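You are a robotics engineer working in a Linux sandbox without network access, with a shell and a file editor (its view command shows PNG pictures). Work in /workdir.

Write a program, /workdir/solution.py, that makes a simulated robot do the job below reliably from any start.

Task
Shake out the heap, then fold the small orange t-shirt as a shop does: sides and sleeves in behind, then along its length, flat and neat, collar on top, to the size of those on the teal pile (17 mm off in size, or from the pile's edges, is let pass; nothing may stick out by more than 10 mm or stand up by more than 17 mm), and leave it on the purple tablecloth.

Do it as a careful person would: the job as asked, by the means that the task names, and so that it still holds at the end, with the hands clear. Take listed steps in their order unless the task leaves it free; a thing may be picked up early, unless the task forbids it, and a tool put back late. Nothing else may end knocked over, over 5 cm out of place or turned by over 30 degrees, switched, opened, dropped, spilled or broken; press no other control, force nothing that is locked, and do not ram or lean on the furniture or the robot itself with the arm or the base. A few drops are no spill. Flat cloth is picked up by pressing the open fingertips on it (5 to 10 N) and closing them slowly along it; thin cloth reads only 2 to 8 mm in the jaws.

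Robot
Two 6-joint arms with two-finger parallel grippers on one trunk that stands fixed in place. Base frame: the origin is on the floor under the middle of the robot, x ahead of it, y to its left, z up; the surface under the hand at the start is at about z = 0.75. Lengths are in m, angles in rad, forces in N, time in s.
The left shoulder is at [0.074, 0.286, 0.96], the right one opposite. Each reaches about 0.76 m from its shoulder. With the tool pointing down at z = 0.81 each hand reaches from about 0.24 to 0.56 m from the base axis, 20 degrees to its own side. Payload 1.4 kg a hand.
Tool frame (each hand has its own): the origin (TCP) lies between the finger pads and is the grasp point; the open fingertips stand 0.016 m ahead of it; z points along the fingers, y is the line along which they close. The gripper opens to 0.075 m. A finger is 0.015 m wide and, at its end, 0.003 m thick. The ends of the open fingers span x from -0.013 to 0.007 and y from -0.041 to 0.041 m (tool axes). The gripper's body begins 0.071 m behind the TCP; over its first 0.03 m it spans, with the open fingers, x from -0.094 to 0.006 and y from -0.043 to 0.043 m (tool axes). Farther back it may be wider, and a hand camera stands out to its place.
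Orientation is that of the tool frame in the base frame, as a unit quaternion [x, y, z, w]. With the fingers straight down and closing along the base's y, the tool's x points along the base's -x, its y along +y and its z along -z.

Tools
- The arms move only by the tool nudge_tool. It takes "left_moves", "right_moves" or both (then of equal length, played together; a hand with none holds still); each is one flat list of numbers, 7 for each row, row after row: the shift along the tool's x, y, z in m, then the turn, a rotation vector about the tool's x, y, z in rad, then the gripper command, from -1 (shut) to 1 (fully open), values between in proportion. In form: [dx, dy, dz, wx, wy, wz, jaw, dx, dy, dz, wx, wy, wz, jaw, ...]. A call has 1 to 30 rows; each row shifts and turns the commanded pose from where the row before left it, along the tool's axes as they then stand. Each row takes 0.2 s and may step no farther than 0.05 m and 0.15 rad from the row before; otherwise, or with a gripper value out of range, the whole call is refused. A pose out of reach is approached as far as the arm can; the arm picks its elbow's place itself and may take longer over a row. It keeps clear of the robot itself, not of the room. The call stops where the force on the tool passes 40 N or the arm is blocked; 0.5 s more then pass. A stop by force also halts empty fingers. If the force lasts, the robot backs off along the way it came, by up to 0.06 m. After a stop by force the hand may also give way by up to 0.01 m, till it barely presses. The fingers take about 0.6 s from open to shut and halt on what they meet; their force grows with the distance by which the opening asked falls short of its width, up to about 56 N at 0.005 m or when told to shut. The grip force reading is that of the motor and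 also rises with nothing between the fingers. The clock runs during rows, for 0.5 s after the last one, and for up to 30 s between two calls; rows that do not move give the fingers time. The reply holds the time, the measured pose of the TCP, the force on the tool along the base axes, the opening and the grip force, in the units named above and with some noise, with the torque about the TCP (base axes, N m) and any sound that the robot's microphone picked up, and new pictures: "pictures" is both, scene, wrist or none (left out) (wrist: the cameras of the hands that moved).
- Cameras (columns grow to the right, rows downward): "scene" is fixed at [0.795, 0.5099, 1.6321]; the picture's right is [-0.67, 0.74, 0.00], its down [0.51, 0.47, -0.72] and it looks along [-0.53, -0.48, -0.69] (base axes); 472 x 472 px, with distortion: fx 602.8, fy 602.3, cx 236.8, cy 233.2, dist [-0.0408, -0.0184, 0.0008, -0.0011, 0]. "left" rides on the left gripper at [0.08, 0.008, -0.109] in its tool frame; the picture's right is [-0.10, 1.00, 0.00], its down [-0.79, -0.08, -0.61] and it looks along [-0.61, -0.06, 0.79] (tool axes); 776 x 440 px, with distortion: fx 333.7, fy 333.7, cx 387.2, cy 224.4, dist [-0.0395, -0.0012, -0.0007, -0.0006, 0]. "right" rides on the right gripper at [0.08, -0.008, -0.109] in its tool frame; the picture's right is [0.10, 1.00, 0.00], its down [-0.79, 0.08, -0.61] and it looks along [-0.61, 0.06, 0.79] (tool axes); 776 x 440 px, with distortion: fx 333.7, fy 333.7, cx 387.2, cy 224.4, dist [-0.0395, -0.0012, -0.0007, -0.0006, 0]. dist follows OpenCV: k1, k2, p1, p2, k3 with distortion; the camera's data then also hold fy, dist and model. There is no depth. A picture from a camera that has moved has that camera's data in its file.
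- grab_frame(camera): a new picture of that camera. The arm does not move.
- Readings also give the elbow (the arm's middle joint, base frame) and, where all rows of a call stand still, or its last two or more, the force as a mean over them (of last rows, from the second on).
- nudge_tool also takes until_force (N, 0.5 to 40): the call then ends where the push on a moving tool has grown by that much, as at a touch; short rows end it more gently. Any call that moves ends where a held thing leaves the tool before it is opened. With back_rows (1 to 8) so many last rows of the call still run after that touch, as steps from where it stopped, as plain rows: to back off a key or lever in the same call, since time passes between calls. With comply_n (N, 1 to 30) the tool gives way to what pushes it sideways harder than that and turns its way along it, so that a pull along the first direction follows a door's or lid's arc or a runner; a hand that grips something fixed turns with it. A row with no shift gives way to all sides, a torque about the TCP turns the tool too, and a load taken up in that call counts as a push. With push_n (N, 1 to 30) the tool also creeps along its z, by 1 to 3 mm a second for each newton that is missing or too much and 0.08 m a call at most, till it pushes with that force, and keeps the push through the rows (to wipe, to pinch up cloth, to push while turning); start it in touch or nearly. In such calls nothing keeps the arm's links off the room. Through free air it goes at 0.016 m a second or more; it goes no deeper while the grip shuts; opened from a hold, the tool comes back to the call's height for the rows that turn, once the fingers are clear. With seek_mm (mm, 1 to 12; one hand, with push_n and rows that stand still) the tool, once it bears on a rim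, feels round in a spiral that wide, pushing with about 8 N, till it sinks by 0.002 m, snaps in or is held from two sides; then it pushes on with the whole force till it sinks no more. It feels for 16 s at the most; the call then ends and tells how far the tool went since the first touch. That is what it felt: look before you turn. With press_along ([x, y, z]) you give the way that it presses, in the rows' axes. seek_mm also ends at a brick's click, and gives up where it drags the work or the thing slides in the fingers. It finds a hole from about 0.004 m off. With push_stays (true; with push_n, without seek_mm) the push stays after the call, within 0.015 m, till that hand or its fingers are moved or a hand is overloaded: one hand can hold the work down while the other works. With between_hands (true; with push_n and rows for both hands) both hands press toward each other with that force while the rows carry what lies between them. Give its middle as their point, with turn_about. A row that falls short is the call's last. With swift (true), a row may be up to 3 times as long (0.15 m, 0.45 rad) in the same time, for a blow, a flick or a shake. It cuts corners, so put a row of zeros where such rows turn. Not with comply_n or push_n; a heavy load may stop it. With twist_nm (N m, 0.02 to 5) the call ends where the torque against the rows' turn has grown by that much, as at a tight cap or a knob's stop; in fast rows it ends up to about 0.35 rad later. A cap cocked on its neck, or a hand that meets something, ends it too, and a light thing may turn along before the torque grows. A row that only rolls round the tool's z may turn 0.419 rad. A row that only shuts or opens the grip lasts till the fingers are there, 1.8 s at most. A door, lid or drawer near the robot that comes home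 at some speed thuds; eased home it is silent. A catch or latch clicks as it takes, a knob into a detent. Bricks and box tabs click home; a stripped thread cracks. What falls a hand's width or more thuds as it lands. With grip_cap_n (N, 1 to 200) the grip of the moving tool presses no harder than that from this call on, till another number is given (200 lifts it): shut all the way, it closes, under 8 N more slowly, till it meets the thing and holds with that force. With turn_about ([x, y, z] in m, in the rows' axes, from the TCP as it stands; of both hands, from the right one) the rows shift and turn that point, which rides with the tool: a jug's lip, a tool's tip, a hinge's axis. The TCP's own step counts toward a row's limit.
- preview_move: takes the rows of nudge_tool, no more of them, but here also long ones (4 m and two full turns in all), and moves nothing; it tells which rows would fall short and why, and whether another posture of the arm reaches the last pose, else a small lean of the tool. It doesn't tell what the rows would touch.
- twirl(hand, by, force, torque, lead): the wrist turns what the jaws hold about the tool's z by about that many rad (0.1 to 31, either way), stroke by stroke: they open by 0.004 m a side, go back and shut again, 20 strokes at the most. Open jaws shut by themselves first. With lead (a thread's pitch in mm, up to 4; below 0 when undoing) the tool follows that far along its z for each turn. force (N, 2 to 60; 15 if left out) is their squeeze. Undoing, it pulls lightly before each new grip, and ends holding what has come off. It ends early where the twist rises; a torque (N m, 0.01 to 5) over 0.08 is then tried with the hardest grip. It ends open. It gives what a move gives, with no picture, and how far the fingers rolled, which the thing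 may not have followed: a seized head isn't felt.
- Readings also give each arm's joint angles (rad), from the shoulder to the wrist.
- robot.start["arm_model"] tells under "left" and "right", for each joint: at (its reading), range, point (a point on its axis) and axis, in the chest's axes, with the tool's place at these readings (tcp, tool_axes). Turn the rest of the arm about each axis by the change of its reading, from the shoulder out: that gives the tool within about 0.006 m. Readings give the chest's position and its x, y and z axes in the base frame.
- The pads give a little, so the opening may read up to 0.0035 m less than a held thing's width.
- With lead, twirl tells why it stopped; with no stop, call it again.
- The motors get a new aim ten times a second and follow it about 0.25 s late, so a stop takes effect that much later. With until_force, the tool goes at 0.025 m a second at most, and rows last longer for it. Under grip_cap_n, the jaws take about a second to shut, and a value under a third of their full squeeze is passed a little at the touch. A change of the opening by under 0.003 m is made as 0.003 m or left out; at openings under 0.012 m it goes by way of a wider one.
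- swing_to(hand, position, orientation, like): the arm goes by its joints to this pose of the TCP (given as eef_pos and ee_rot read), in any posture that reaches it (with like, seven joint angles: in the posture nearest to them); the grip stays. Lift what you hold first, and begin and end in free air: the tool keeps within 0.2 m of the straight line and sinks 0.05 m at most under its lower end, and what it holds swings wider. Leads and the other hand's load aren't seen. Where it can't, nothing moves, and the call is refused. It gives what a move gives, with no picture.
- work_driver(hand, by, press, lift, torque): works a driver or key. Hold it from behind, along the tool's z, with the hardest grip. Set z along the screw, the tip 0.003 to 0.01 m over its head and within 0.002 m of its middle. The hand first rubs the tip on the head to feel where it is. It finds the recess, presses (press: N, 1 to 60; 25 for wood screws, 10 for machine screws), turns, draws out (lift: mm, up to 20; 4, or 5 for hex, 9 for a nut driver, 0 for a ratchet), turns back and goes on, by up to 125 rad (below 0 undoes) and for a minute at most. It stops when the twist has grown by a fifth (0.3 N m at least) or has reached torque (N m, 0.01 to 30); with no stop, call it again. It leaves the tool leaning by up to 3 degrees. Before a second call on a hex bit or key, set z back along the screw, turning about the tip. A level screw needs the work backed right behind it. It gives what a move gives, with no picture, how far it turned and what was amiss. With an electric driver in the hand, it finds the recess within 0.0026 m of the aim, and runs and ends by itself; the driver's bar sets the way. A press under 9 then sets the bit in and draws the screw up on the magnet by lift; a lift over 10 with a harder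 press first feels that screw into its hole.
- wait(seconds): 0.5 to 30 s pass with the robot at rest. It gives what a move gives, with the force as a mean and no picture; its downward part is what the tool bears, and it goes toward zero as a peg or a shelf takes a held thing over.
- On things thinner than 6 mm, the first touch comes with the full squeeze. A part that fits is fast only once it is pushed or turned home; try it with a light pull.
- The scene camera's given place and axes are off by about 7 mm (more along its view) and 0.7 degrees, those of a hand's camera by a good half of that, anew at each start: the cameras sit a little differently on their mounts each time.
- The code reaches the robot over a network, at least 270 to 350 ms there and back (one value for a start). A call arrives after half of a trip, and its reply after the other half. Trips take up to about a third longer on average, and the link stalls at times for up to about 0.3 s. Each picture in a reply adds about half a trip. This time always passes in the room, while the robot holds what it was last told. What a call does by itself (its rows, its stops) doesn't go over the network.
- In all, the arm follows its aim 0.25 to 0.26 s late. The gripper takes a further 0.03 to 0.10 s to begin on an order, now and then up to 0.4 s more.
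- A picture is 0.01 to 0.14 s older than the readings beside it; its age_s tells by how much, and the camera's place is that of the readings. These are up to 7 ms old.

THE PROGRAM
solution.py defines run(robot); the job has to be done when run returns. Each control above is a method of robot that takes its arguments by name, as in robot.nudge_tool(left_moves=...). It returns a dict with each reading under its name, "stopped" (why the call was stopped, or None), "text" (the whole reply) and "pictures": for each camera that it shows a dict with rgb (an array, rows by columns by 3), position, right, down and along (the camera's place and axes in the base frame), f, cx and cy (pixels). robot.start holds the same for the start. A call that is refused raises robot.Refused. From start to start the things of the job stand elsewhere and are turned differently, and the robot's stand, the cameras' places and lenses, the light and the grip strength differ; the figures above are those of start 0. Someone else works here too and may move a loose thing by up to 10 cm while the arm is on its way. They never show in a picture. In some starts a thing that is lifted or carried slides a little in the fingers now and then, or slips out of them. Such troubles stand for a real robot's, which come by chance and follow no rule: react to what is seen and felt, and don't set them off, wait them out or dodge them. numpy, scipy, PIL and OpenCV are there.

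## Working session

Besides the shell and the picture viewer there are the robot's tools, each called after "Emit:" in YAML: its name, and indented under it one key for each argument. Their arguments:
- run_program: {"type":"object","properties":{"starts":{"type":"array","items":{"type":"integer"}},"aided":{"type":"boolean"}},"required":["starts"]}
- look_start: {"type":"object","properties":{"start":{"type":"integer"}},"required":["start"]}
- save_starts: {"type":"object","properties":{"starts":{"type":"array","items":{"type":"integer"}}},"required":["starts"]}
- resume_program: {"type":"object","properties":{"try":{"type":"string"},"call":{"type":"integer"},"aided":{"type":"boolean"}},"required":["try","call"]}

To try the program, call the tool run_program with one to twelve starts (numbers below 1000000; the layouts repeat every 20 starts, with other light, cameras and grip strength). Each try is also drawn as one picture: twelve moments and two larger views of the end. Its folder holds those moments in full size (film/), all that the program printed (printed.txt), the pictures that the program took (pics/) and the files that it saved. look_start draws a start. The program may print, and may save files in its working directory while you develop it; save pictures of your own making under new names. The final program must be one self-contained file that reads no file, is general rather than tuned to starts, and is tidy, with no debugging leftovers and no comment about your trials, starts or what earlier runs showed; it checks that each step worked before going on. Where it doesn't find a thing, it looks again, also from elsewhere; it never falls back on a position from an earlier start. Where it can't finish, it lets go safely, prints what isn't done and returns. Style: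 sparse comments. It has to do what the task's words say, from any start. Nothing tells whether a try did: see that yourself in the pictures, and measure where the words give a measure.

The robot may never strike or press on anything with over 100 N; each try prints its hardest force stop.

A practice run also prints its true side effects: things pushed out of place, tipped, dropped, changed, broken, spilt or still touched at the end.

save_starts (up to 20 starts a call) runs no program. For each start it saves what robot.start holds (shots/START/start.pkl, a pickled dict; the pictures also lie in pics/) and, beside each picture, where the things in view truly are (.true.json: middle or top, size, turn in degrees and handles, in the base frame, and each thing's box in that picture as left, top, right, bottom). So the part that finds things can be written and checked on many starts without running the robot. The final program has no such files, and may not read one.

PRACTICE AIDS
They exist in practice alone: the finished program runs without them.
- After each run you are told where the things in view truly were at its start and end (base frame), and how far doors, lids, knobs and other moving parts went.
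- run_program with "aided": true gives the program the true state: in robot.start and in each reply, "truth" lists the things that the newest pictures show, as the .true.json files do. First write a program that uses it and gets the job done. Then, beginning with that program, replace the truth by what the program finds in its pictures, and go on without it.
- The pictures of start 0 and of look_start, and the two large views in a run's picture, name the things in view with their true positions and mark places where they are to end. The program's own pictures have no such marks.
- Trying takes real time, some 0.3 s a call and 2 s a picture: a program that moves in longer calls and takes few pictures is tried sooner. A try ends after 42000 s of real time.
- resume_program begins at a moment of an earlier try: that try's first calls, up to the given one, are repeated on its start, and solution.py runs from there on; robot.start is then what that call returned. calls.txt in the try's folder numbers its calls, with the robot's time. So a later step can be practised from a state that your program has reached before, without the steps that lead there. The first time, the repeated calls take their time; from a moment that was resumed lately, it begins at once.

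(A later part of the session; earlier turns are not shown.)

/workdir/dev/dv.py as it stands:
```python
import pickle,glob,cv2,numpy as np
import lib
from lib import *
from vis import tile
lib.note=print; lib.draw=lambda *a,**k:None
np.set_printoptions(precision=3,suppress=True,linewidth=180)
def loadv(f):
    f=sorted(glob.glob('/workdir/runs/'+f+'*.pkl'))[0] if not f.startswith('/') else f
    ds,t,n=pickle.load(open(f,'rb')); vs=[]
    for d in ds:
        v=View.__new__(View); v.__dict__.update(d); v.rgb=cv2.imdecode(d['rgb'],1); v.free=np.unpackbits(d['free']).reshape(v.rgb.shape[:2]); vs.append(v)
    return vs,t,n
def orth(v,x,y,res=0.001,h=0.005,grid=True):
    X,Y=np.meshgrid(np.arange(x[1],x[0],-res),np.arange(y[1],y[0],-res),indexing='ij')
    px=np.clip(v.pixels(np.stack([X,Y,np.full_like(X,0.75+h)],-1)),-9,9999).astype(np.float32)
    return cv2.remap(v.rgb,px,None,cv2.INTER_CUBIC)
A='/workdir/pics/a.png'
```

View /workdir/pics/a.png

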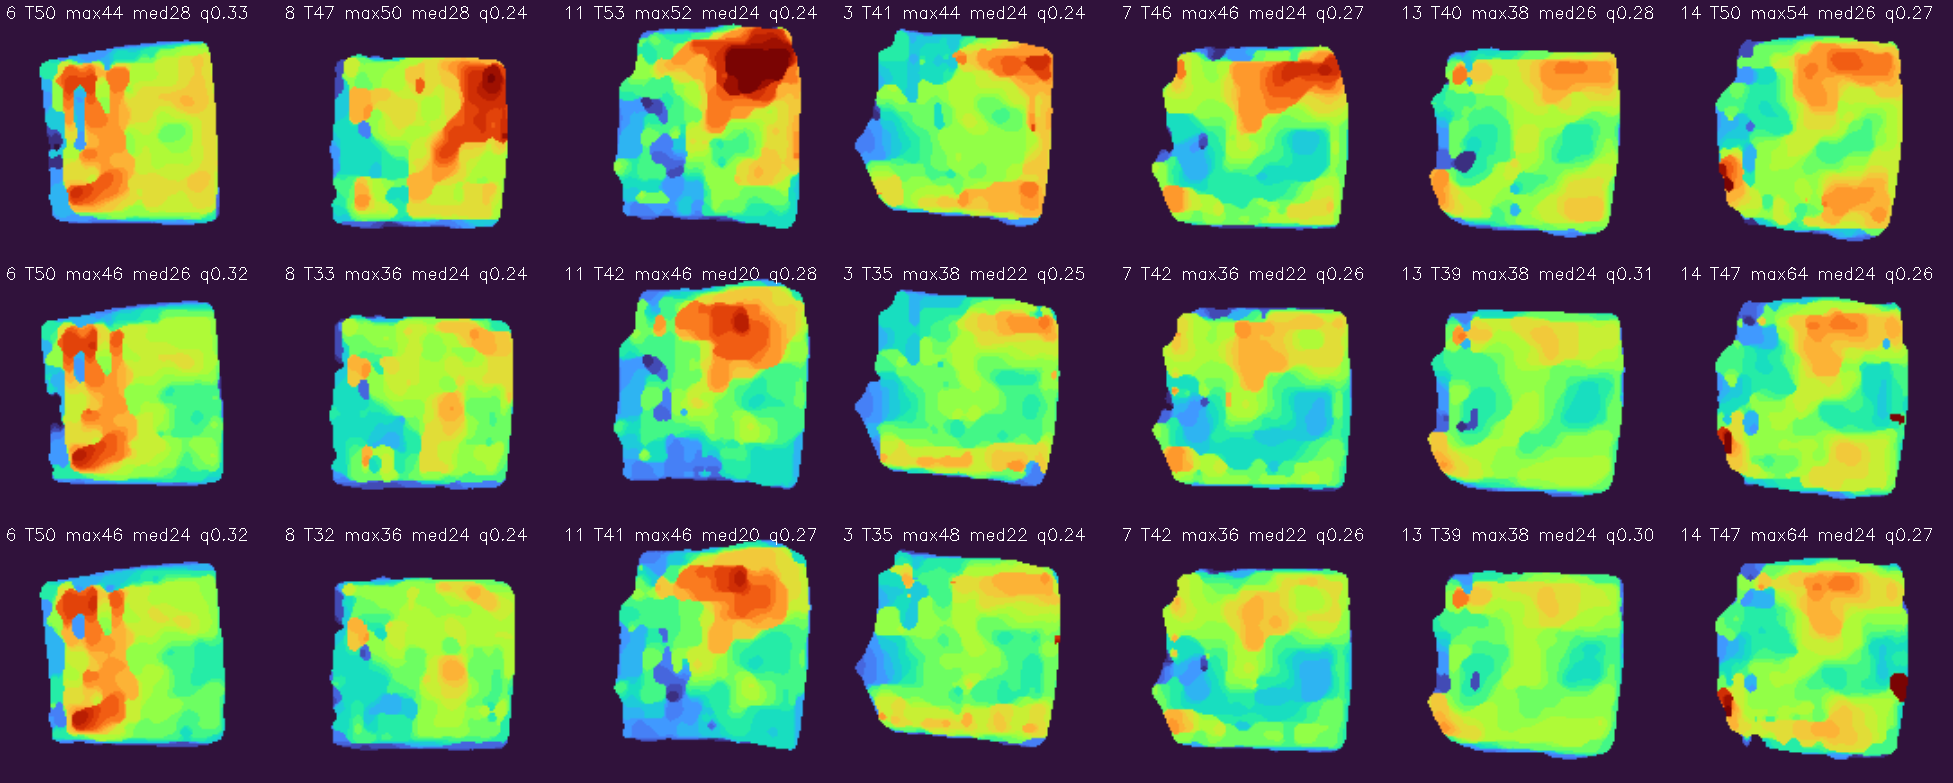

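```bash
cd /workdir/dev; ls -la; wc -l m_*.py e8.py st.py devtools.py; cat build.sh
```

```text
total 488
drwxr-xr-x 5 agent agent   4096 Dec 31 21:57 .
drwxr-xr-x 8 agent agent   4096 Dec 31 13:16 ..
-rw-r--r-- 1 agent agent   2340 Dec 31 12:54 base0.py
-rwxr-xr-x 1 agent agent    243 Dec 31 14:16 build.sh
-rw-r--r-- 1 agent agent   3960 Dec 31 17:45 devtools.py
-rw-r--r-- 1 agent agent 216128 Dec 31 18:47 diag.npy
-rw-r--r-- 1 agent agent    828 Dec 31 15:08 dv.py
-rw-r--r-- 1 agent agent   4851 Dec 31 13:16 e1.py
-rw-r--r-- 1 agent agent   1078 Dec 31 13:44 e2.py
-rw-r--r-- 1 agent agent    724 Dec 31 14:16 e3.py
-rw-r--r-- 1 agent agent   1283 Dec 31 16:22 e4.py
-rw-r--r-- 1 agent agent    925 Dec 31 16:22 e5.py
-rw-r--r-- 1 agent agent    967 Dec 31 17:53 e6.py
-rw-r--r-- 1 agent agent    847 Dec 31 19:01 e7.py
-rw-r--r-- 1 agent agent   1877 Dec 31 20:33 e8.py
-rw-r--r-- 1 agent agent   1619 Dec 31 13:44 e_lib.py
-rw-r--r-- 1 agent agent    238 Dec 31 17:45 ed.py
-rw-r--r-- 1 agent agent   1834 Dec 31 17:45 fake.py
-rw-r--r-- 1 agent agent   1700 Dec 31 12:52 kin.py
-rw-r--r-- 1 agent agent  53467 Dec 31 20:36 lib.py
-rw-r--r-- 1 agent agent   8455 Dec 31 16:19 m_cam.py
-rw-r--r-- 1 agent agent   5264 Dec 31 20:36 m_fold.py
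-rw-r--r-- 1 agent agent   7963 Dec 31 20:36 m_hands.py
-rw-r--r-- 1 agent agent   3547 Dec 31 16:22 m_kin.py
-rw-r--r-- 1 agent agent   4637 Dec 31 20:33 m_map.py
-rw-r--r-- 1 agent agent   8450 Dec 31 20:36 m_open.py
-rw-r--r-- 1 agent agent   9925 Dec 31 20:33 m_rig.py
-rw-r--r-- 1 agent agent   5226 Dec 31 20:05 m_shape.py
drwxr-xr-x 2 agent agent   4096 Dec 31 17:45 old11
drwxr-xr-x 2 agent agent   4096 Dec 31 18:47 old12
drwxr-xr-x 2 agent agent   4096 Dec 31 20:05 old13
-rwxr-xr-x 1 agent agent    353 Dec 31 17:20 sm.sh
-rw-r--r-- 1 agent agent   2541 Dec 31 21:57 st.py
-rw-r--r-- 1 agent agent   1279 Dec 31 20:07 t1.py
-rw-r--r-- 1 agent agent    477 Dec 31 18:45 t2.py
-rw-r--r-- 1 agent agent   1569 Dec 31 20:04 t_acc.py
-rw-r--r-- 1 agent agent   6474 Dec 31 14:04 t_cal.py
-rw-r--r-- 1 agent agent   1789 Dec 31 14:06 t_cal2.py
-rw-r--r-- 1 agent agent    829 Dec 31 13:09 t_kin.py
-rw-r--r-- 1 agent agent   2164 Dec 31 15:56 t_over.py
-rw-r--r-- 1 agent agent   1019 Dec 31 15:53 t_probe.py
-rw-r--r-- 1 agent agent   1748 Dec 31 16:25 t_probe2.py
-rw-r--r-- 1 agent agent   1815 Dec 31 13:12 t_view.py
-rwxr-xr-x 1 agent agent    388 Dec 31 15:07 tl.py
-rw-r--r-- 1 agent agent   1620 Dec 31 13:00 vis.py
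  156 m_cam.py
   85 m_fold.py
  168 m_hands.py
   95 m_kin.py
  108 m_map.py
  147 m_open.py
  194 m_rig.py
  109 m_shape.py
   32 e8.py
   41 st.py
   62 devtools.py
 1197 total
#!/bin/bash
cd /workdir/dev; cat m_kin.py m_cam.py m_rig.py m_map.py $(ls m_shape.py 2>/dev/null) m_hands.py m_open.py $(ls m_fold.py 2>/dev/null) > lib.py
cat lib.py devtools.py $1 > ../solution.py; python3 -m py_compile ../solution.py; date
```

```bash
cd /workdir/dev; cat m_hands.py m_fold.py
```

```text
OVERVIEW = {"left": np.array([-0.24, 0.17, 0.91, 1.36, 0.55, 1.92]), "right": np.array([-0.77, -0.18, 1.91, 1.35, 0.6, 1.91])}
TOUCH = TABLE + TIP
OPENING = 0.044
GRIP_STYLES = sorted((np.sin(skew) ** 2 + 0.05 * (abs(skew) > 1.6) + lean ** 2, skew, lean)
                     for skew in np.radians(range(-180, 180, 10)) for lean in np.radians([0, 10, 20, 27, 33, 38, -10, -20]))


class Hands:
    """Looking, pinching, stretching and letting go."""

    def __init__(self, robot):
        self.rig = Rig(robot)
        self.holding = set()
        self.taken = {}
        self.sight = None

    def calibrate(self):
        rig = self.rig
        views = self.look()
        stations = [((0.42, 0.22, 1.2), -0.9, 0.5), ((0.56, 0.1, 1.0), -0.2, 0.3), ((0.46, 0.2, 0.98), -1.3, -0.1),
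                    ((0.3, 0.16, 0.98), -0.6, -0.1), ((0.36, 0.1, 0.97), 0.2, -0.2), ((0.42, 0.12, 0.97), 0.7, -0.1)]
        for (x, y, z), yaw, lean in stations:
            self.go({h: (np.array([x, SIDE[h] * (y + 0.06) - 0.06, z]), grip_frame(SIDE[h] * yaw, lean)) for h in HANDS})
            views += [rig.view(h) for h in HANDS]
        agreeing = calibrate(views, rig.flex)
        note("calibrated", agreeing, rig.flex["left"].values[:6], rig.flex["right"].values[:6])  # DEV
        for hand, arm in rig.arms.items():
            arm.limits = arm.limits + rig.flex[hand].values[:6, None]
        rig.take_readings(HANDS)
        return views

    def go(self, poses, jaws=None):
        rig = self.rig
        rig.swing({h: rig.arms[h].solve(p, rig.reachable(h, p, rot))[0] for h, (p, rot) in poses.items()}, jaws)

    def look(self, hands=HANDS):
        self.rig.swing({h: OVERVIEW[h] for h in hands}, dict.fromkeys(hands, -1.0))
        return [self.rig.view(h) for h in hands]

    def look_closely(self, centre, reach=0.15):
        centre, views = np.clip(centre, [0.31, -0.25], [0.4, 0.15]), []
        for ahead in (-0.04, 0.09):
            self.go({h: (at(centre + [ahead, SIDE[h] * reach], 1.02), grip_frame(-SIDE[h] * np.pi / 2, 0.05)) for h in HANDS},
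                    dict.fromkeys(HANDS, -1.0))
            views += [self.rig.view(h) for h in HANDS]
        return views

    def options(self, hand, corner, later):
        """The best ways to set the fingers on a corner: cost, and the poses there, above it and later on."""
        rig, p, found = self.rig, at(corner.grip, TOUCH), []
        if lookup(self.sight.room, p)[0] < 0.035:
            return []
        for cost, skew, lean in GRIP_STYLES:
            rot = grip_frame(corner.yaw + skew, lean)
            poses = [(p, rot), (p + 0.08 * UP, rot)]
            if len(found) < 30 and all(rig.can(hand, *pose, 0.08) for pose in poses):
                wished = poses + (later(hand, p, rot) if later else [])
                try:
                    poses = [(q, rig.reachable(hand, q, r)) for q, r in wished]
                except Setback:
                    continue
                found.append((cost + max(turn_of(a[1].T @ b[1]) ** 2 @ [1, 0.5, 2] for a, b in zip(poses, wished)), poses))
        return found

    def plan_grips(self, targets, later=None):
        rig = self.rig
        options = [[(cost, poses[0], np.array([rig.balls(h, *pose) for pose in poses]))
                    for cost, poses in self.options(h, corner, later)] for h, corner in targets.items()]
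        options += [[(0, None, rig.balls(h, *rig.aim[h]))] for h in self.holding]
        best = np.inf, None
        for choice in itertools.product(*options):
            costs, poses, balls = zip(*choice)
            gap = gap_between(*balls) if len(balls) == 2 else 1
            cost = sum(costs) + 25 * max(0, 0.04 - gap)
            if gap > 0.02 and cost < best[0]:
                best = cost, dict(zip(targets, poses))
        return best

    def take(self, targets, later=None, heaped=False, opening=OPENING):
        poses = self.plan_grips(targets, later)[1]
        if poses is None:
            raise Setback("the shirt is out of reach")
        hover = 0.12 if heaped else 0.08
        self.go({h: (p + hover * UP, rot) for h, (p, rot) in poses.items()}, dict.fromkeys(poses, jaw_for(opening)))
        for hand, (p, rot) in poses.items():
            view = self.rig.view(hand)
            shift, agreement = local_shift(self.sight.mask, view, targets[hand].tip)
            note("  hover", hand, p[:2], shift, round(agreement, 2), "yaw", round(np.degrees(heading(-rot[:, 0]))), "out", round(np.degrees(heading(targets[hand].outward))), "lean", round(np.degrees(np.arcsin(-rot[2, 0]))))  # DEV
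            if heaped:
                agreement = 1 - lookup(survey([view])[1], p)[0]
            if agreement < 0.65:
                raise Setback("the shirt is no longer where it was seen")
            if len(self.sight.views) <= 2:
                poses[hand] = p + at(shift, 0), rot
        self.taken.update(poses)
        self.holding |= set(poses)
        self.touch(poses, 6)
        self.pinch(poses)

    def touch(self, poses, force):
        rig = self.rig
        rig.move({h: [(p + 0.03 * UP, rot), (p + 0.002 * UP, rot)] for h, (p, rot) in poses.items()}, 0.025)
        rig.play({h: [(*rig.aim[h], rig.jaw[h])] * 4 for h in poses}, push_n=force)

    def close(self, hands, **options):
        rig = self.rig
        rig.play({h: [(*rig.aim[h], jaw_for(w)) for w in np.linspace(rig.width(h), 0, 6)[1:]] for h in hands}, **options)

    def pinch(self, hands):
        try:
            self.close(hands, push_n=6)
        except Setback:
            self.close(hands, push_n=5)

    def lift(self, shifts):
        self.rig.move({h: [(self.taken[h][0] + shift, self.taken[h][1])] for h, shift in shifts.items()}, 0.02)
        self.rig.take_readings(shifts)
        self.check_hold()

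    def check_hold(self):
        for hand in self.holding:
            if self.rig.width(hand) < 0.0007:
                raise Setback(f"the {hand} hand has lost the cloth")

    def carry(self, ways, step=0.048):
        self.rig.move(ways, step)
        self.check_hold()

    def shake(self, depth):
        rig = self.rig
        rig.play({h: [(rig.aim[h][0] - d * UP, rig.aim[h][1], -1.0) for d in [depth, 0] * 3] for h in self.holding}, swift=True)
        self.check_hold()

    def span(self):
        return np.linalg.norm(self.rig.pose("left")[0] - self.rig.pose("right")[0])

    def stretch(self):
        """Draws the hands apart until the cloth holds them back; returns the length of cloth between them."""
        rig = self.rig
        line = unit(rig.aim["left"][0] - rig.aim["right"][0])
        slack = np.linalg.norm(rig.aim["left"][0] - rig.aim["right"][0]) - self.span()
        while self.span() < 0.53:
            self.carry({h: [(rig.aim[h][0] + SIDE[h] * 0.018 * line, rig.aim[h][1])] for h in HANDS})
            lag = np.linalg.norm(rig.aim["left"][0] - rig.aim["right"][0]) - self.span() - min(slack, 0.004)
            note("  stretch", round(self.span(), 3), round(lag, 3))  # DEV
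            if lag > 0.012:
                break
        return self.span() - 0.035

    def let_go(self, ways=None, opening=OPENING):
        rig = self.rig
        hands, self.holding = self.holding, set()
        if hands:
            rig.play({h: [(*rig.aim[h], jaw_for(opening))] for h in hands})
            rig.move(ways or {h: [(rig.aim[h][0] + 0.08 * UP, rig.aim[h][1])] for h in hands}, 0.02)
            rig.take_readings(hands)

    def put_down(self):
        """Lowers whatever still hangs from the hands onto the middle of the table, and opens them."""
        aims = {h: self.rig.aim[h] for h in self.holding}
        try:
            if any(p[2] > TOUCH + 0.1 for p, _ in aims.values()):
                shift = np.array([0.34, -0.08, 0]) - np.mean([p for p, _ in aims.values()], axis=0)
                self.rig.move({h: [(at(p + shift, z), rot) for z in (p[2], TOUCH + 0.06)] for h, (p, rot) in aims.items()}, 0.03)
        finally:
            self.let_go()


class Folder(Opener):
    """Folds the shirt that lies on its face, its collar to the right."""

    def find_again(self, lie):
        close = self.look_closely(lie.place([0, -0.21]), 0.17)
        self.sight = Sight(self.look() + close)
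        shape = np.c_[np.clip(PATTERN[:, 0], -self.width / 2, self.width / 2), PATTERN[:, 1]]
        lie = fit_lie(self.sight.mask, shape, angles=lie.values[2] + np.linspace(-0.6, 0.6, 9))
        note("again", round(lie.match, 3), lie.values)  # DEV
        draw("fold", self.sight.views, polys=[lie.place(lie.shape)])  # DEV
        return lie

    def side_line(self, lie, offset):
        return lie.values[:2] + np.array([[offset, HEM[1]], [offset, -0.03]]) @ lie.axes

    def fold_over(self, targets, line, height, rest, spare, opening, tilt, twist, sweep):
        """Carries the corners to their mirror images in the line."""
        rig = self.rig
        normal = unit(across(line[1] - line[0]))
        way = normal * np.sign((line[0] - targets["left"].grip) @ normal)

        def arc(hand, p, rot):
            travel = 2 * (line[0] - p[:2]) @ way - spare[hand]
            rise = np.clip(0.4 * travel, 0.03, height)
            run, poses = min(rise, 0.3 * travel), []
            sideways = np.sign((targets[OTHER[hand]].grip - p[:2]) @ across(way)) * across(way)
            start = p[:2] + 0.3 * opening * abs(rot[:2, 1] @ sideways) * sideways
            for ahead, z, share in ((0.008, 0.02, 0), (run, rise, 0.1), (travel / 2, rise, 0.5),
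                                    (travel - 0.7 * run, rise, 0.9), (travel, rest, 1),
                                    (travel + sweep, rest + 0.003, 1), (travel + sweep, rest + 0.08, 0.3)):
                change = turn(at(across(way), 0) * tilt[hand] * share) @ turn(UP * twist[hand] * share)
                poses.append((at(start + ahead * way, TOUCH + z) + (rot - change @ rot)[:, 2] * TIP, change @ rot))
            return poses

        self.take(targets, arc, opening=opening)
        note("  widths", [rig.width(h) for h in HANDS]); snap("pinched", rig)  # DEV
        ways = {h: arc(h, *self.taken[h]) for h in HANDS}
        self.lift({h: ways[h][0][0] - self.taken[h][0] for h in HANDS})
        self.carry({h: ways[h][1:-2] for h in HANDS}, 0.02)
        rig.settle({h: ways[h][-3][0] for h in HANDS}, 0.003)
        note("  folded to", *[rig.pose(h)[0] for h in HANDS], *[ways[h][-3][0] for h in HANDS]); draw("held", [rig.view(h) for h in HANDS])  # DEV
        self.let_go({h: ways[h][-2:] for h in HANDS}, 0.028)

    def fold_side(self, lie):
        near = np.sign(lie.normal[0])
        edge = edge_between(self.sight.border, *self.side_line(lie, near * self.width / 2), 0.04)
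        outward = -near * lie.axes[0]
        note("line", edge.ravel(), ((edge - lie.values[:2]) @ lie.axes[0]))  # DEV
        hem = lie.free_edge(HEM * [-near, 1] + [0, 0.018], (-near, 0), self.sight.border)
        cuff = lie.free_corner(SLEEVE * [-near, 1], self.sight.tips)
        if not hem or not cuff:
            raise Setback("a corner of the shirt is hidden")
        targets = {"left": Corner(hem.tip, outward, bite=OPT["bite"], skew=-np.pi / 2),
                   "right": Corner(cuff.tip - 0.006 * lie.axes[1], outward, bite=OPT["bite"] + 0.004, skew=-np.pi / 2)}
        self.fold_over(targets, edge + self.width * outward, 0.08, 0.016, dict(zip(HANDS, OPT["spare"])), OPT["open"],
                       dict(zip(HANDS, OPT["side_tilt"])), dict.fromkeys(HANDS, 0), 0.035)
        return edge + (self.width - 0.016) * outward

    def fold_length(self, lie):
        border = self.sight.border
        edges = sorted((edge_between(border, *self.side_line(lie, s * self.width / 2)) for s in (1, -1)), key=lambda e: e[0, 0])
        along = unit(sum(e[1] - e[0] for e in edges))
        top = np.max(border @ along)
        note("edges", np.ravel(edges), "widths", np.linalg.norm(edges[0] - edges[1], axis=1), "len", np.ptp(border @ along))  # DEV
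        targets = {}
        for hand, edge, other in zip(HANDS, edges, edges[::-1]):
            inward = unit(other[1] - edge[1])
            lane = border[np.abs((border - edge[1]) @ inward - OPT["top_in"]) < 0.003]
            targets[hand] = Corner(lane[np.argmax(lane @ along)], along, bite=OPT["top_bite"][hand == "right"], skew=OPT["top_skew"][hand == "right"])
        line = np.array([e[1] + (top - self.length - e[1] @ along) * along for e in edges])
        note("line", line.ravel())  # DEV
        self.fold_over(targets, line, OPT["top_h"], 0.018, dict.fromkeys(HANDS, OPT["top_spare"]), OPT["top_open"],
                       dict(zip(HANDS, OPT["top_tilt"])), dict(zip(HANDS, OPT["top_twist"])), OPT["top_sweep"])
        return line

    def pat(self, hand, points, direction, height=0.008):
        """Presses lightly with both open fingertips, which stand along the direction."""
        rig = self.rig
        outward = points[0] - rig.arms[hand].base
        rot = grip_frame(heading(across(direction) * np.sign(across(direction) @ outward)))
        self.go({hand: (at(points[0], TOUCH + 0.06), rot)}, {hand: 1.0})
        rig.take_readings([hand])
        rig.move({hand: [(at(p, TOUCH + z), rot) for p in points for z in (0.055, height, height - 0.004, 0.055)]}, 0.012)
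```

```bash
cd /workdir/dev; cat m_open.py e8.py st.py devtools.py
```

```text
WIDE_ENDS = np.array([[0.245, 0.03], [0.28, -0.43]])
YAW_RANGE = {"left": (-1.8, 1.0), "right": (-1.6, 1.6)}
SHOULDER_END, TO_HEM = np.array([0.235, -0.195]), unit([0.03, 1])


class Opener(Hands):
    """Gets the shirt from a heap to lying on its face, collar to the right, the near side folded in."""

    width, length = 0.189, 0.229

    def __init__(self, robot):
        super().__init__(robot)
        self.tried = []

    def facing_out(self, hand, xy, z):
        return at(xy, z), grip_frame(heading(np.subtract(xy[:2], self.rig.arms[hand].base)))

    def pick_up(self, targets, later=None, heaped=False):
        self.tried += [c.tip for c in targets.values()]
        self.take(targets, later, heaped)
        self.lift(dict.fromkeys(targets, 0.04 * UP))
        self.tried = []

    def effort(self, targets):
        """How awkward these grips are; those that have just failed count for more."""
        failures = max(sum(np.linalg.norm(c.tip - tip) < 0.025 for tip in self.tried) for c in targets.values())
        return self.plan_grips(targets)[0] + 3 * failures if failures < 2 else np.inf

    def shake_out(self, preferred):
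        """Shakes the shirt from one corner, takes the end that hung lowest as well, and spreads it between the two."""
        rated = [(c.fullness - np.linalg.norm(c.tip - self.sight.middle) - 0.3 * (c in preferred) + 0.03 * self.effort({h: c})
                  + 0.1 * (h == "left"), h, c) for c in self.sight.tips[:8] for h in HANDS]
        rating, hand, corner = min(rated, key=lambda r: r[0], default=(np.inf, None, None))
        if rating == np.inf:
            self.tried = []
            raise Setback("no corner of the shirt can be gripped")
        other = OTHER[hand]
        self.rig.swing({other: np.r_[-1.0, OVERVIEW[other][1:]]})
        self.pick_up({hand: corner}, heaped=True)
        top, end = {"left": ((0.44, -0.14), (0.31, 0.2)), "right": ((0.38, 0.06), (0.33, -0.33))}[hand]
        self.carry({hand: [self.facing_out(hand, (self.rig.aim[hand][0][:2] + top) / 2, 1.08), self.facing_out(hand, top, 1.3)]})
        self.shake(0.08)
        self.carry({hand: [self.facing_out(hand, top, 1.26), (at(end, 0.88), grip_frame(SIDE[hand] * 0.9))]}, 0.04)
        self.sight, along = Sight(self.look([other])), unit(np.subtract(top, end))
        tails = sorted(self.sight.tips, key=lambda c: 0.25 * c.fullness - (c.tip - end) @ along)[:3]
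        tail = next((c for c in tails if self.effort({other: c}) < np.inf), None)
        draw("tail", self.sight.views, self.sight.tips, [tail] if tail else [])  # DEV
        if tail is None:
            raise Setback("the shirt's other end is out of reach")
        self.pick_up({other: tail})
        self.spread()

    def untwisted(self):
        """The hands' rotations once the cloth between them runs from right to left."""
        turned = wrap(np.pi / 2 - heading(self.rig.aim["left"][0] - self.rig.aim["right"][0]))
        return {h: grip_frame(np.clip(yaw_of(self.rig.aim[h][1]) + turned, *YAW_RANGE[h])) for h in HANDS}

    def spread(self, tilt=0):
        centre, line, rots = WIDE_ENDS.mean(axis=0), unit(WIDE_ENDS[0] - WIDE_ENDS[1]), self.untwisted()
        if tilt:
            self.carry({"left": [(np.array([0.42, -0.04, 1.33]), rots["left"])], "right": [(np.array([0.36, -0.27, 0.98]), rots["right"])]})
            self.shake(0.07)
        self.carry({h: [(at(centre + [0.12, 0] + SIDE[h] * min(self.span(), 0.43) / 2 * line, 1.05), rots[h])] for h in HANDS})
        span = self.stretch()
        note("span", round(span, 3))  # DEV
        self.lay({h: centre + SIDE[h] * span / 2 * line for h in HANDS}, rots, 0.33)

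    def lay(self, ends, rots, depth):
        """Shakes the hanging shirt, swings it forward and draws it back over the table."""
        rig = self.rig
        rots = {h: rig.reachable(h, at(ends[h], TOUCH), rots[h]) for h in HANDS}
        forward, top = unit(across(ends["right"] - ends["left"])), depth + 0.04
        far = max(d for d in np.arange(0.2, depth + 0.11, 0.01)
                  if all(np.linalg.norm(at(ends[h] + d * forward, TOUCH + top) - rig.arms[h].points[1]) < 0.72 for h in HANDS))
        raised = {h: rig.reachable(h, at(ends[h] + far * forward, TOUCH + top), rots[h]) for h in HANDS}

        def through(*stations):
            return {h: [(at(ends[h] + ahead * forward, TOUCH + height), rot[h]) for ahead, height, rot in stations] for h in HANDS}

        self.carry(through((0.15, 0.2, rots), (far - 0.17, top + 0.04, raised)))
        self.shake(0.07)
        note("  hang", round(self.span(), 3), round(np.linalg.norm(ends["left"] - ends["right"]), 3))  # DEV
        self.carry(through((far, top, raised), (0.07, 0.04, rots), (0, 0.008, rots)))
        self.let_go(through((-OPT["lay_back"], 0.013, rots), (-OPT["lay_back"], 0.088, rots)), OPT["lay_open"])

    def lay_lengthwise(self, targets, points):
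        """Hangs the shirt from a shoulder and the hem, and lays it on its other face."""
        span = np.linalg.norm(points[0] - points[1]) - 0.034 + OPT["taut"]
        ends = {"left": SHOULDER_END + span * TO_HEM, "right": SHOULDER_END}
        square = unit(targets["left"].tip - targets["right"].tip) @ TO_HEM > 0.9
        self.pick_up(targets, lambda hand, _, rot: [(at(ends[hand], TOUCH), rot)] if square else [])
        note("lengthwise", np.ravel(points), round(span, 3), round(self.span(), 3))  # DEV
        self.lay(ends, self.untwisted(), 0.26 + abs(points[0][0]))

    def lengthwise_grips(self, lie):
        """Pairs of a shoulder and the hem below it: effort, grips, and their points in the pattern."""
        for side in (1, -1):
            top, hem = on_shoulder(side * (self.width / 2 + 0.011)), on_hem(side * (self.width / 2 + 0.007))
            low = lie.free_edge(hem, (0, -1), self.sight.border)
            if not low:
                top, hem = on_shoulder(side * 0.145), HEM * [side, 1]
                low = lie.free_corner(hem, self.sight.tips)
            shoulder = lie.free_edge(top, (0, 1), self.sight.border)
            if shoulder and low and across(shoulder.tip - low.tip) @ (low.tip - self.sight.middle) > 0:
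                targets = {"left": low, "right": shoulder}
                yield self.effort(targets), targets, (top, hem)

    def diagonal_grips(self, lie):
        tips = self.sight.tips
        for side in (1, -1):
            targets = {"left": lie.free_corner(HEM * [side, 1], tips), "right": lie.free_corner(SLEEVE * [-side, 1], tips)}
            if all(targets.values()) and abs(lie.beyond(HEM * [side, 1])) > 0.06:
                yield self.effort(targets), targets

    def open_out(self, views=None):
        shaken = creased = False
        for _ in range(OPT.get("rounds", 12)):
            try:
                self.put_down()
                self.sight = Sight(views or self.look())
                lie = recognise(self.sight.mask)
                note("look", round(lie.match, 3), "creased", lie.creased, "print", self.sight.printed, "open", SPY[0].shirt["lies_open"], lie.values)  # DEV
                draw("look", self.sight.views, self.sight.tips, polys=[lie.place(PATTERN)])  # DEV
                known, lengthwise = shaken and lie.match > 0.84, abs(lie.normal[0]) > 0.98
                if creased and lengthwise and lie.match > 0.94 and not self.sight.printed:
                    return lie
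                creased = False
                if _ == OPT["rounds"] - 1: break  # DEV
                effort, *grips = min(self.lengthwise_grips(lie) if known else [], key=lambda g: g[0], default=(np.inf,))
                wide_effort, *wide = min(self.diagonal_grips(lie) if known else [], key=lambda g: g[0], default=(np.inf,))
                if effort < np.inf:
                    self.lay_lengthwise(*grips)
                    creased = lengthwise
                elif wide_effort < np.inf:
                    self.pick_up(*wide)
                    self.spread(OPT["tilt"])
                else:
                    if not views and lie.match < 0.75:
                        self.sight = Sight(self.sight.views + self.look_closely(self.sight.middle))
                    self.shake_out([lie.free_corner(SLEEVE * [s, 1], self.sight.tips) for s in (1, -1) if lie.match > 0.78])
                    shaken = True
            except Setback as setback:
                note("SETBACK", setback)  # DEV
            views = None
        raise Setback("the shirt would not lie open")
def options(k):
    i=[4,6,8,10,11,3,5,7,9,13,14,2].index(k)
    st,sp=[((0,0.9),(0.008,0.008)),((0,0),(0.008,0.026)),((0.3,0.9),(0.002,0.008))][i%3]
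    sk,tw=[((0.2,1.05),(0,0)),((0.2,2.45),(0,0)),((0.2,2.45),(0.3,-0.6)),((0.2,2.1),(0,0))][i//3]
    OPT.update(rounds=9, taut=0.012, tilt=i%2, lay_back=[0,0.01][i//2%2], lay_open=[0.044,0.022][i//2%2],
      open=0.028, bite=0.010, side_tilt=st, spare=sp, pat=i%2,
      top_in=0.015, top_skew=sk, top_twist=tw, top_bite=(0.013,0.012), top_open=0.03, top_h=[0.06,0.045,0.09][(i+i//3)%3], top_spare=0.04, top_tilt=([0.3,0][i%2],0), top_sweep=0.04)
def state(w,tag,centre):
    v=w.look_closely(centre); draw(tag,v); t=SPY[0].shirt; note(tag,t['top_z'],t['neck'],t['corners']); return v
def body(robot,k):
    options(k); note(OPT)
    w=Folder(robot); v=w.calibrate(); save_cal(w)
    lie=w.open_out(v)
    a,b=w.fold_side(lie); d=unit(b-a)
    if OPT['pat']:
        w.look(); note('unpatted',SPY[0].shirt['top_z'])
        w.pat('right',[a+s*d for s in (0.13,0.17,0.28,0.32)],d)
    lie=w.find_again(lie); note('strip',SPY[0].shirt['top_z'])
    a,b=w.fold_length(lie); d=unit(b-a); c=(a+b)/2+0.115*across(d)
    w.look(); w.sight=Sight(state(w,'folded',c))
    a,b=edge_between(w.sight.border,a,b,0.04); note('crease',a,b)
    for inside in (0.025,0.012):
        w.look(['left'])
        w.pat('right',[(a+b)/2+inside*across(d)+s*d for s in (-0.013,0.013,-0.04,0.04)],d)
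        w.look(['right']); state(w,'patted',c)
    if SPY[0].shirt['neck'][2]>0.768:
        w.look(['right']); rot=grip_frame(heading(-across(d)))
        w.go({'left':(at(c+0.02*across(d),TOUCH+0.06),rot)},{'left':1.0}); w.rig.take_readings(['left'])
        w.rig.move({'left':[(at(c+s*across(d),TOUCH+z),rot) for s,z in ((0.02,0.016),(0.13,0.012),(0.13,0.08))]},0.012)
        state(w,'brushed',c)
    w.look()
def run(robot): dev_run(robot,body)
from dv import *
import time
def relief(views,mask,sig=3,agg=2.0,hp=3.0,fine=2):
    box=ndimage.find_objects(cv2.dilate(mask.astype(np.uint8),disc(0.016)))[0]
    xy=cv2.resize(GRID[box],None,fx=fine,fy=fine); levels=np.arange(0,0.066,0.002)
    blur=lambda a,s:cv2.GaussianBlur(a,(0,0),s)
    greys=[blur(np.log(v.rgb.mean(axis=2,dtype=np.float32)+8),0.7) for v in views]
    cloths=[(ndimage.binary_fill_holes(is_orange(v.rgb)|(v.free==0))).astype(np.float32) for v in views]
    scores=[]
    for z in levels:
        P=np.dstack([xy,np.full(xy.shape[:2],TABLE+z)]); total=0;weight=0;squares=0;out=0
        for v,g,c in zip(views,greys,cloths):
            grey,free,cloth=np.moveaxis(v.sample(np.dstack([g,v.free,c]),P),-1,0)
            w=free*(cloth>0.99); d=(grey-blur(grey*w,hp*fine)/(blur(w,hp*fine)+1e-4))*w
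            d/=np.sqrt(blur(d*d,sig*fine)/(blur(w,sig*fine)+1e-3))+0.002
            total=total+d; squares=squares+d*d; weight=weight+w; out=out+free*(1-cloth)
        s=blur(total**2-squares,sig*fine)/(blur(weight*(weight-1),sig*fine)+2)
        scores.append(cv2.resize(s-0.15*out,mask[box].shape[::-1],interpolation=cv2.INTER_AREA))
    cost=-np.array(scores)*mask[box]
    # semi-global smoothing
    step=np.minimum(np.abs(levels[:,None]-levels)/0.002*0.06*agg,agg)[:,:,None]; total=0
    for axis in (1,2):
        for way in (1,-1):
            c=np.moveaxis(cost,axis,0)[::way].copy()
            for i in range(1,len(c)): c[i]+=(c[i-1][None]+step).min(axis=1)-c[i-1].min(axis=0)
            total=total+np.moveaxis(c[::way],0,axis)
    H=np.zeros(mask.shape); H[box]=levels[total.argmin(axis=0)]
    best=np.take_along_axis(-cost,total.argmin(axis=0)[None],0)[0][mask[box]].mean()
    return ndimage.median_filter(H*mask,5),best
def show(H,txt,x=(0.19,0.48),y=(-0.05,0.26),s=1.8):
    (i0,j0),(i1,j1)=np.round(cell_of([[x[0],y[0]],[x[1],y[1]]])).astype(int)
    im=cv2.applyColorMap(np.clip(H[i0:i1,j0:j1][::-1,::-1]/0.05*255,0,255).astype(np.uint8),cv2.COLORMAP_TURBO)[...,::-1]
    im=cv2.resize(im,None,fx=s,fy=s); cv2.putText(im,txt,(5,18),0,0.55,(255,255,255)); return im
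if __name__=='__main__':
  ims=[]
  for tag,j in (('folded',0),('patted',0),('patted',-1)):
    for k in (6,8,11,3,7,13,14):
        vs,t,n=loadv(sorted(glob.glob(f'/workdir/runs/014_start{k}/d*_{tag}.pkl'))[j]); t0=time.time()
        m=Sight(vs).mask; H,b=relief(vs,m)
        ims.append(show(H,f"{k} T{(t['top_z']-.75)*1e3:.0f} max{H.max()*1e3:.0f} med{np.median(H[m])*1e3:.0f} q{b:.2f}"))
  print(time.time()-t0); tile(ims,7,A,1)


import os, pickle, time, traceback, json
np.set_printoptions(precision=3, suppress=True, linewidth=200)
_LOG = open('log.txt', 'a', buffering=1)
def log(*a): print(*a, file=_LOG)
class Spy:
    def __init__(s, robot):
        s.r = robot; s.start = dict(robot.start); s.Refused = robot.Refused; s.n = 0; s.t0 = time.time(); s.rec = []; s.shirt = None; s.tag = ''
        if 'arm_model' not in s.start:
            s.start['arm_model'] = pickle.load(open('/workdir/shots/0/start.pkl', 'rb'))['arm_model']
        s.see(s.start)
    def see(s, r):
        for t in r.get('truth') or []:
            if 'orange' in t['name']: s.shirt = t; return t
    def __getattr__(s, name):
        def f(**k):
            r = getattr(s.r, name)(**k); s.n += 1; t = s.see(r)
            o = f"#{s.n} [{time.time()-s.t0:5.0f}|{r.get('time',0):6.1f}] {name[:5]} {s.tag} " + ' '.join(f"{a}={len(b)//7 if a.endswith('moves') else b}" for a, b in k.items())
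            for h in HANDS:
                if h + '_moves' in k and h + '_eef_pos' in r: o += f" | {h[0]} {np.array(r[h+'_eef_pos'])} F={r[h+'_wrist_force']} w={r[h+'_width']*1000:.1f} g={r[h+'_grip_force']}"
            extra = [l for l in r['text'].split('\n') if not l.startswith(('left_', 'right_', 'chest', 'time', 'left joints', 'right joints'))]
            log(o, *extra)
            if t and name == 'grab_frame': log('      truth', t['own_corners'], t.get('neck'), t['lies_open'], t['top_z'])
            s.rec.append((s.n, name, k, s.tag, {a: ({c: {x: y for x, y in p.items() if x != 'rgb'} for c, p in b.items()} if a == 'pictures' else b) for a, b in r.items()}))
            return r
        return f
    def save(s): pickle.dump(s.rec, open('rec.pkl', 'wb'))
def layout(robot):
    p = (robot.start['pictures'].get('scene') or robot.grab_frame(camera='scene')['pictures']['scene'])['position']
    return int(np.argmin([np.linalg.norm(p - json.load(open(f'/workdir/shots/{i}/pics/000_scene.json'))['position']) for i in range(20)]))
cv2.setNumThreads(1)
note = log
SPY = []; _DN = [0]
def draw(tag, views, a=(), b=(), polys=()):
    _DN[0] += 1; name = f'd{_DN[0]:02d}_{tag}'; t = SPY[0].shirt if SPY else None
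    if 'hover' not in tag: pickle.dump(([dict(v.__dict__, flex=None, free=np.packbits(v.free), rgb=cv2.imencode('.png', v.rgb)[1]) for v in views], t, SPY[0].n), open(name + '.pkl', 'wb'))
    im = top_down(views[0], views[0].rgb, 0.006).astype(np.uint8)
    px = lambda p: tuple(int(round(x)) for x in cell_of(np.array(p))[::-1])
    for cs, col in ((a, (255, 255, 255)), (b, (0, 255, 0))):
        for c in cs: cv2.line(im, px(c.tip), px(c.tip + 0.025 * c.outward), col)
    for P in polys: cv2.polylines(im, [np.array([px(p) for p in P])], True, (0, 255, 255))
    im = np.ascontiguousarray(im[::-1, ::-1])
    if t:
        for k, p in zip('ABSTn', t['own_corners'] + [t['neck']]):
            u, v = px(p); cv2.putText(im, k, (im.shape[1] - u - 4, im.shape[0] - v + 4), 0, 0.4, (0, 0, 0))
    cv2.putText(im, f'{os.path.basename(os.getcwd())} {name} #{SPY[0].n}', (60, 70), 0, 0.5, (255, 255, 255))
    cv2.imwrite(name + '.png', im[..., ::-1]); log('   ->', name)
def dev_run(robot, body):
    k = layout(robot) if robot.start['time'] == 0 else -1
    robot = Spy(robot); SPY.append(robot); log(os.getcwd(), k)
    try: body(robot, k)
    except Exception: log(traceback.format_exc())
    finally: robot.save(); log('END cpu', round(time.process_time()))
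def save_cal(w): pickle.dump({h: w.rig.flex[h].values for h in HANDS}, open('cal.pkl', 'wb'))
def load_cal(w, run):
    for h, v in pickle.load(open(f'/workdir/runs/{run}/cal.pkl', 'rb')).items():
        w.rig.flex[h].values = v; w.rig.arms[h].limits = w.rig.arms[h].limits + v[:6, None]
    w.rig.take_readings(HANDS); save_cal(w)
def snap(tag, rig, hands=HANDS):
    _DN[0] += 1
    for h in hands: cv2.imwrite(f's{_DN[0]:02d}_{tag}_{h}.png', np.asarray(rig.robot.grab_frame(camera=h)['pictures'][h]['rgb'], np.uint8)[..., ::-1])
```

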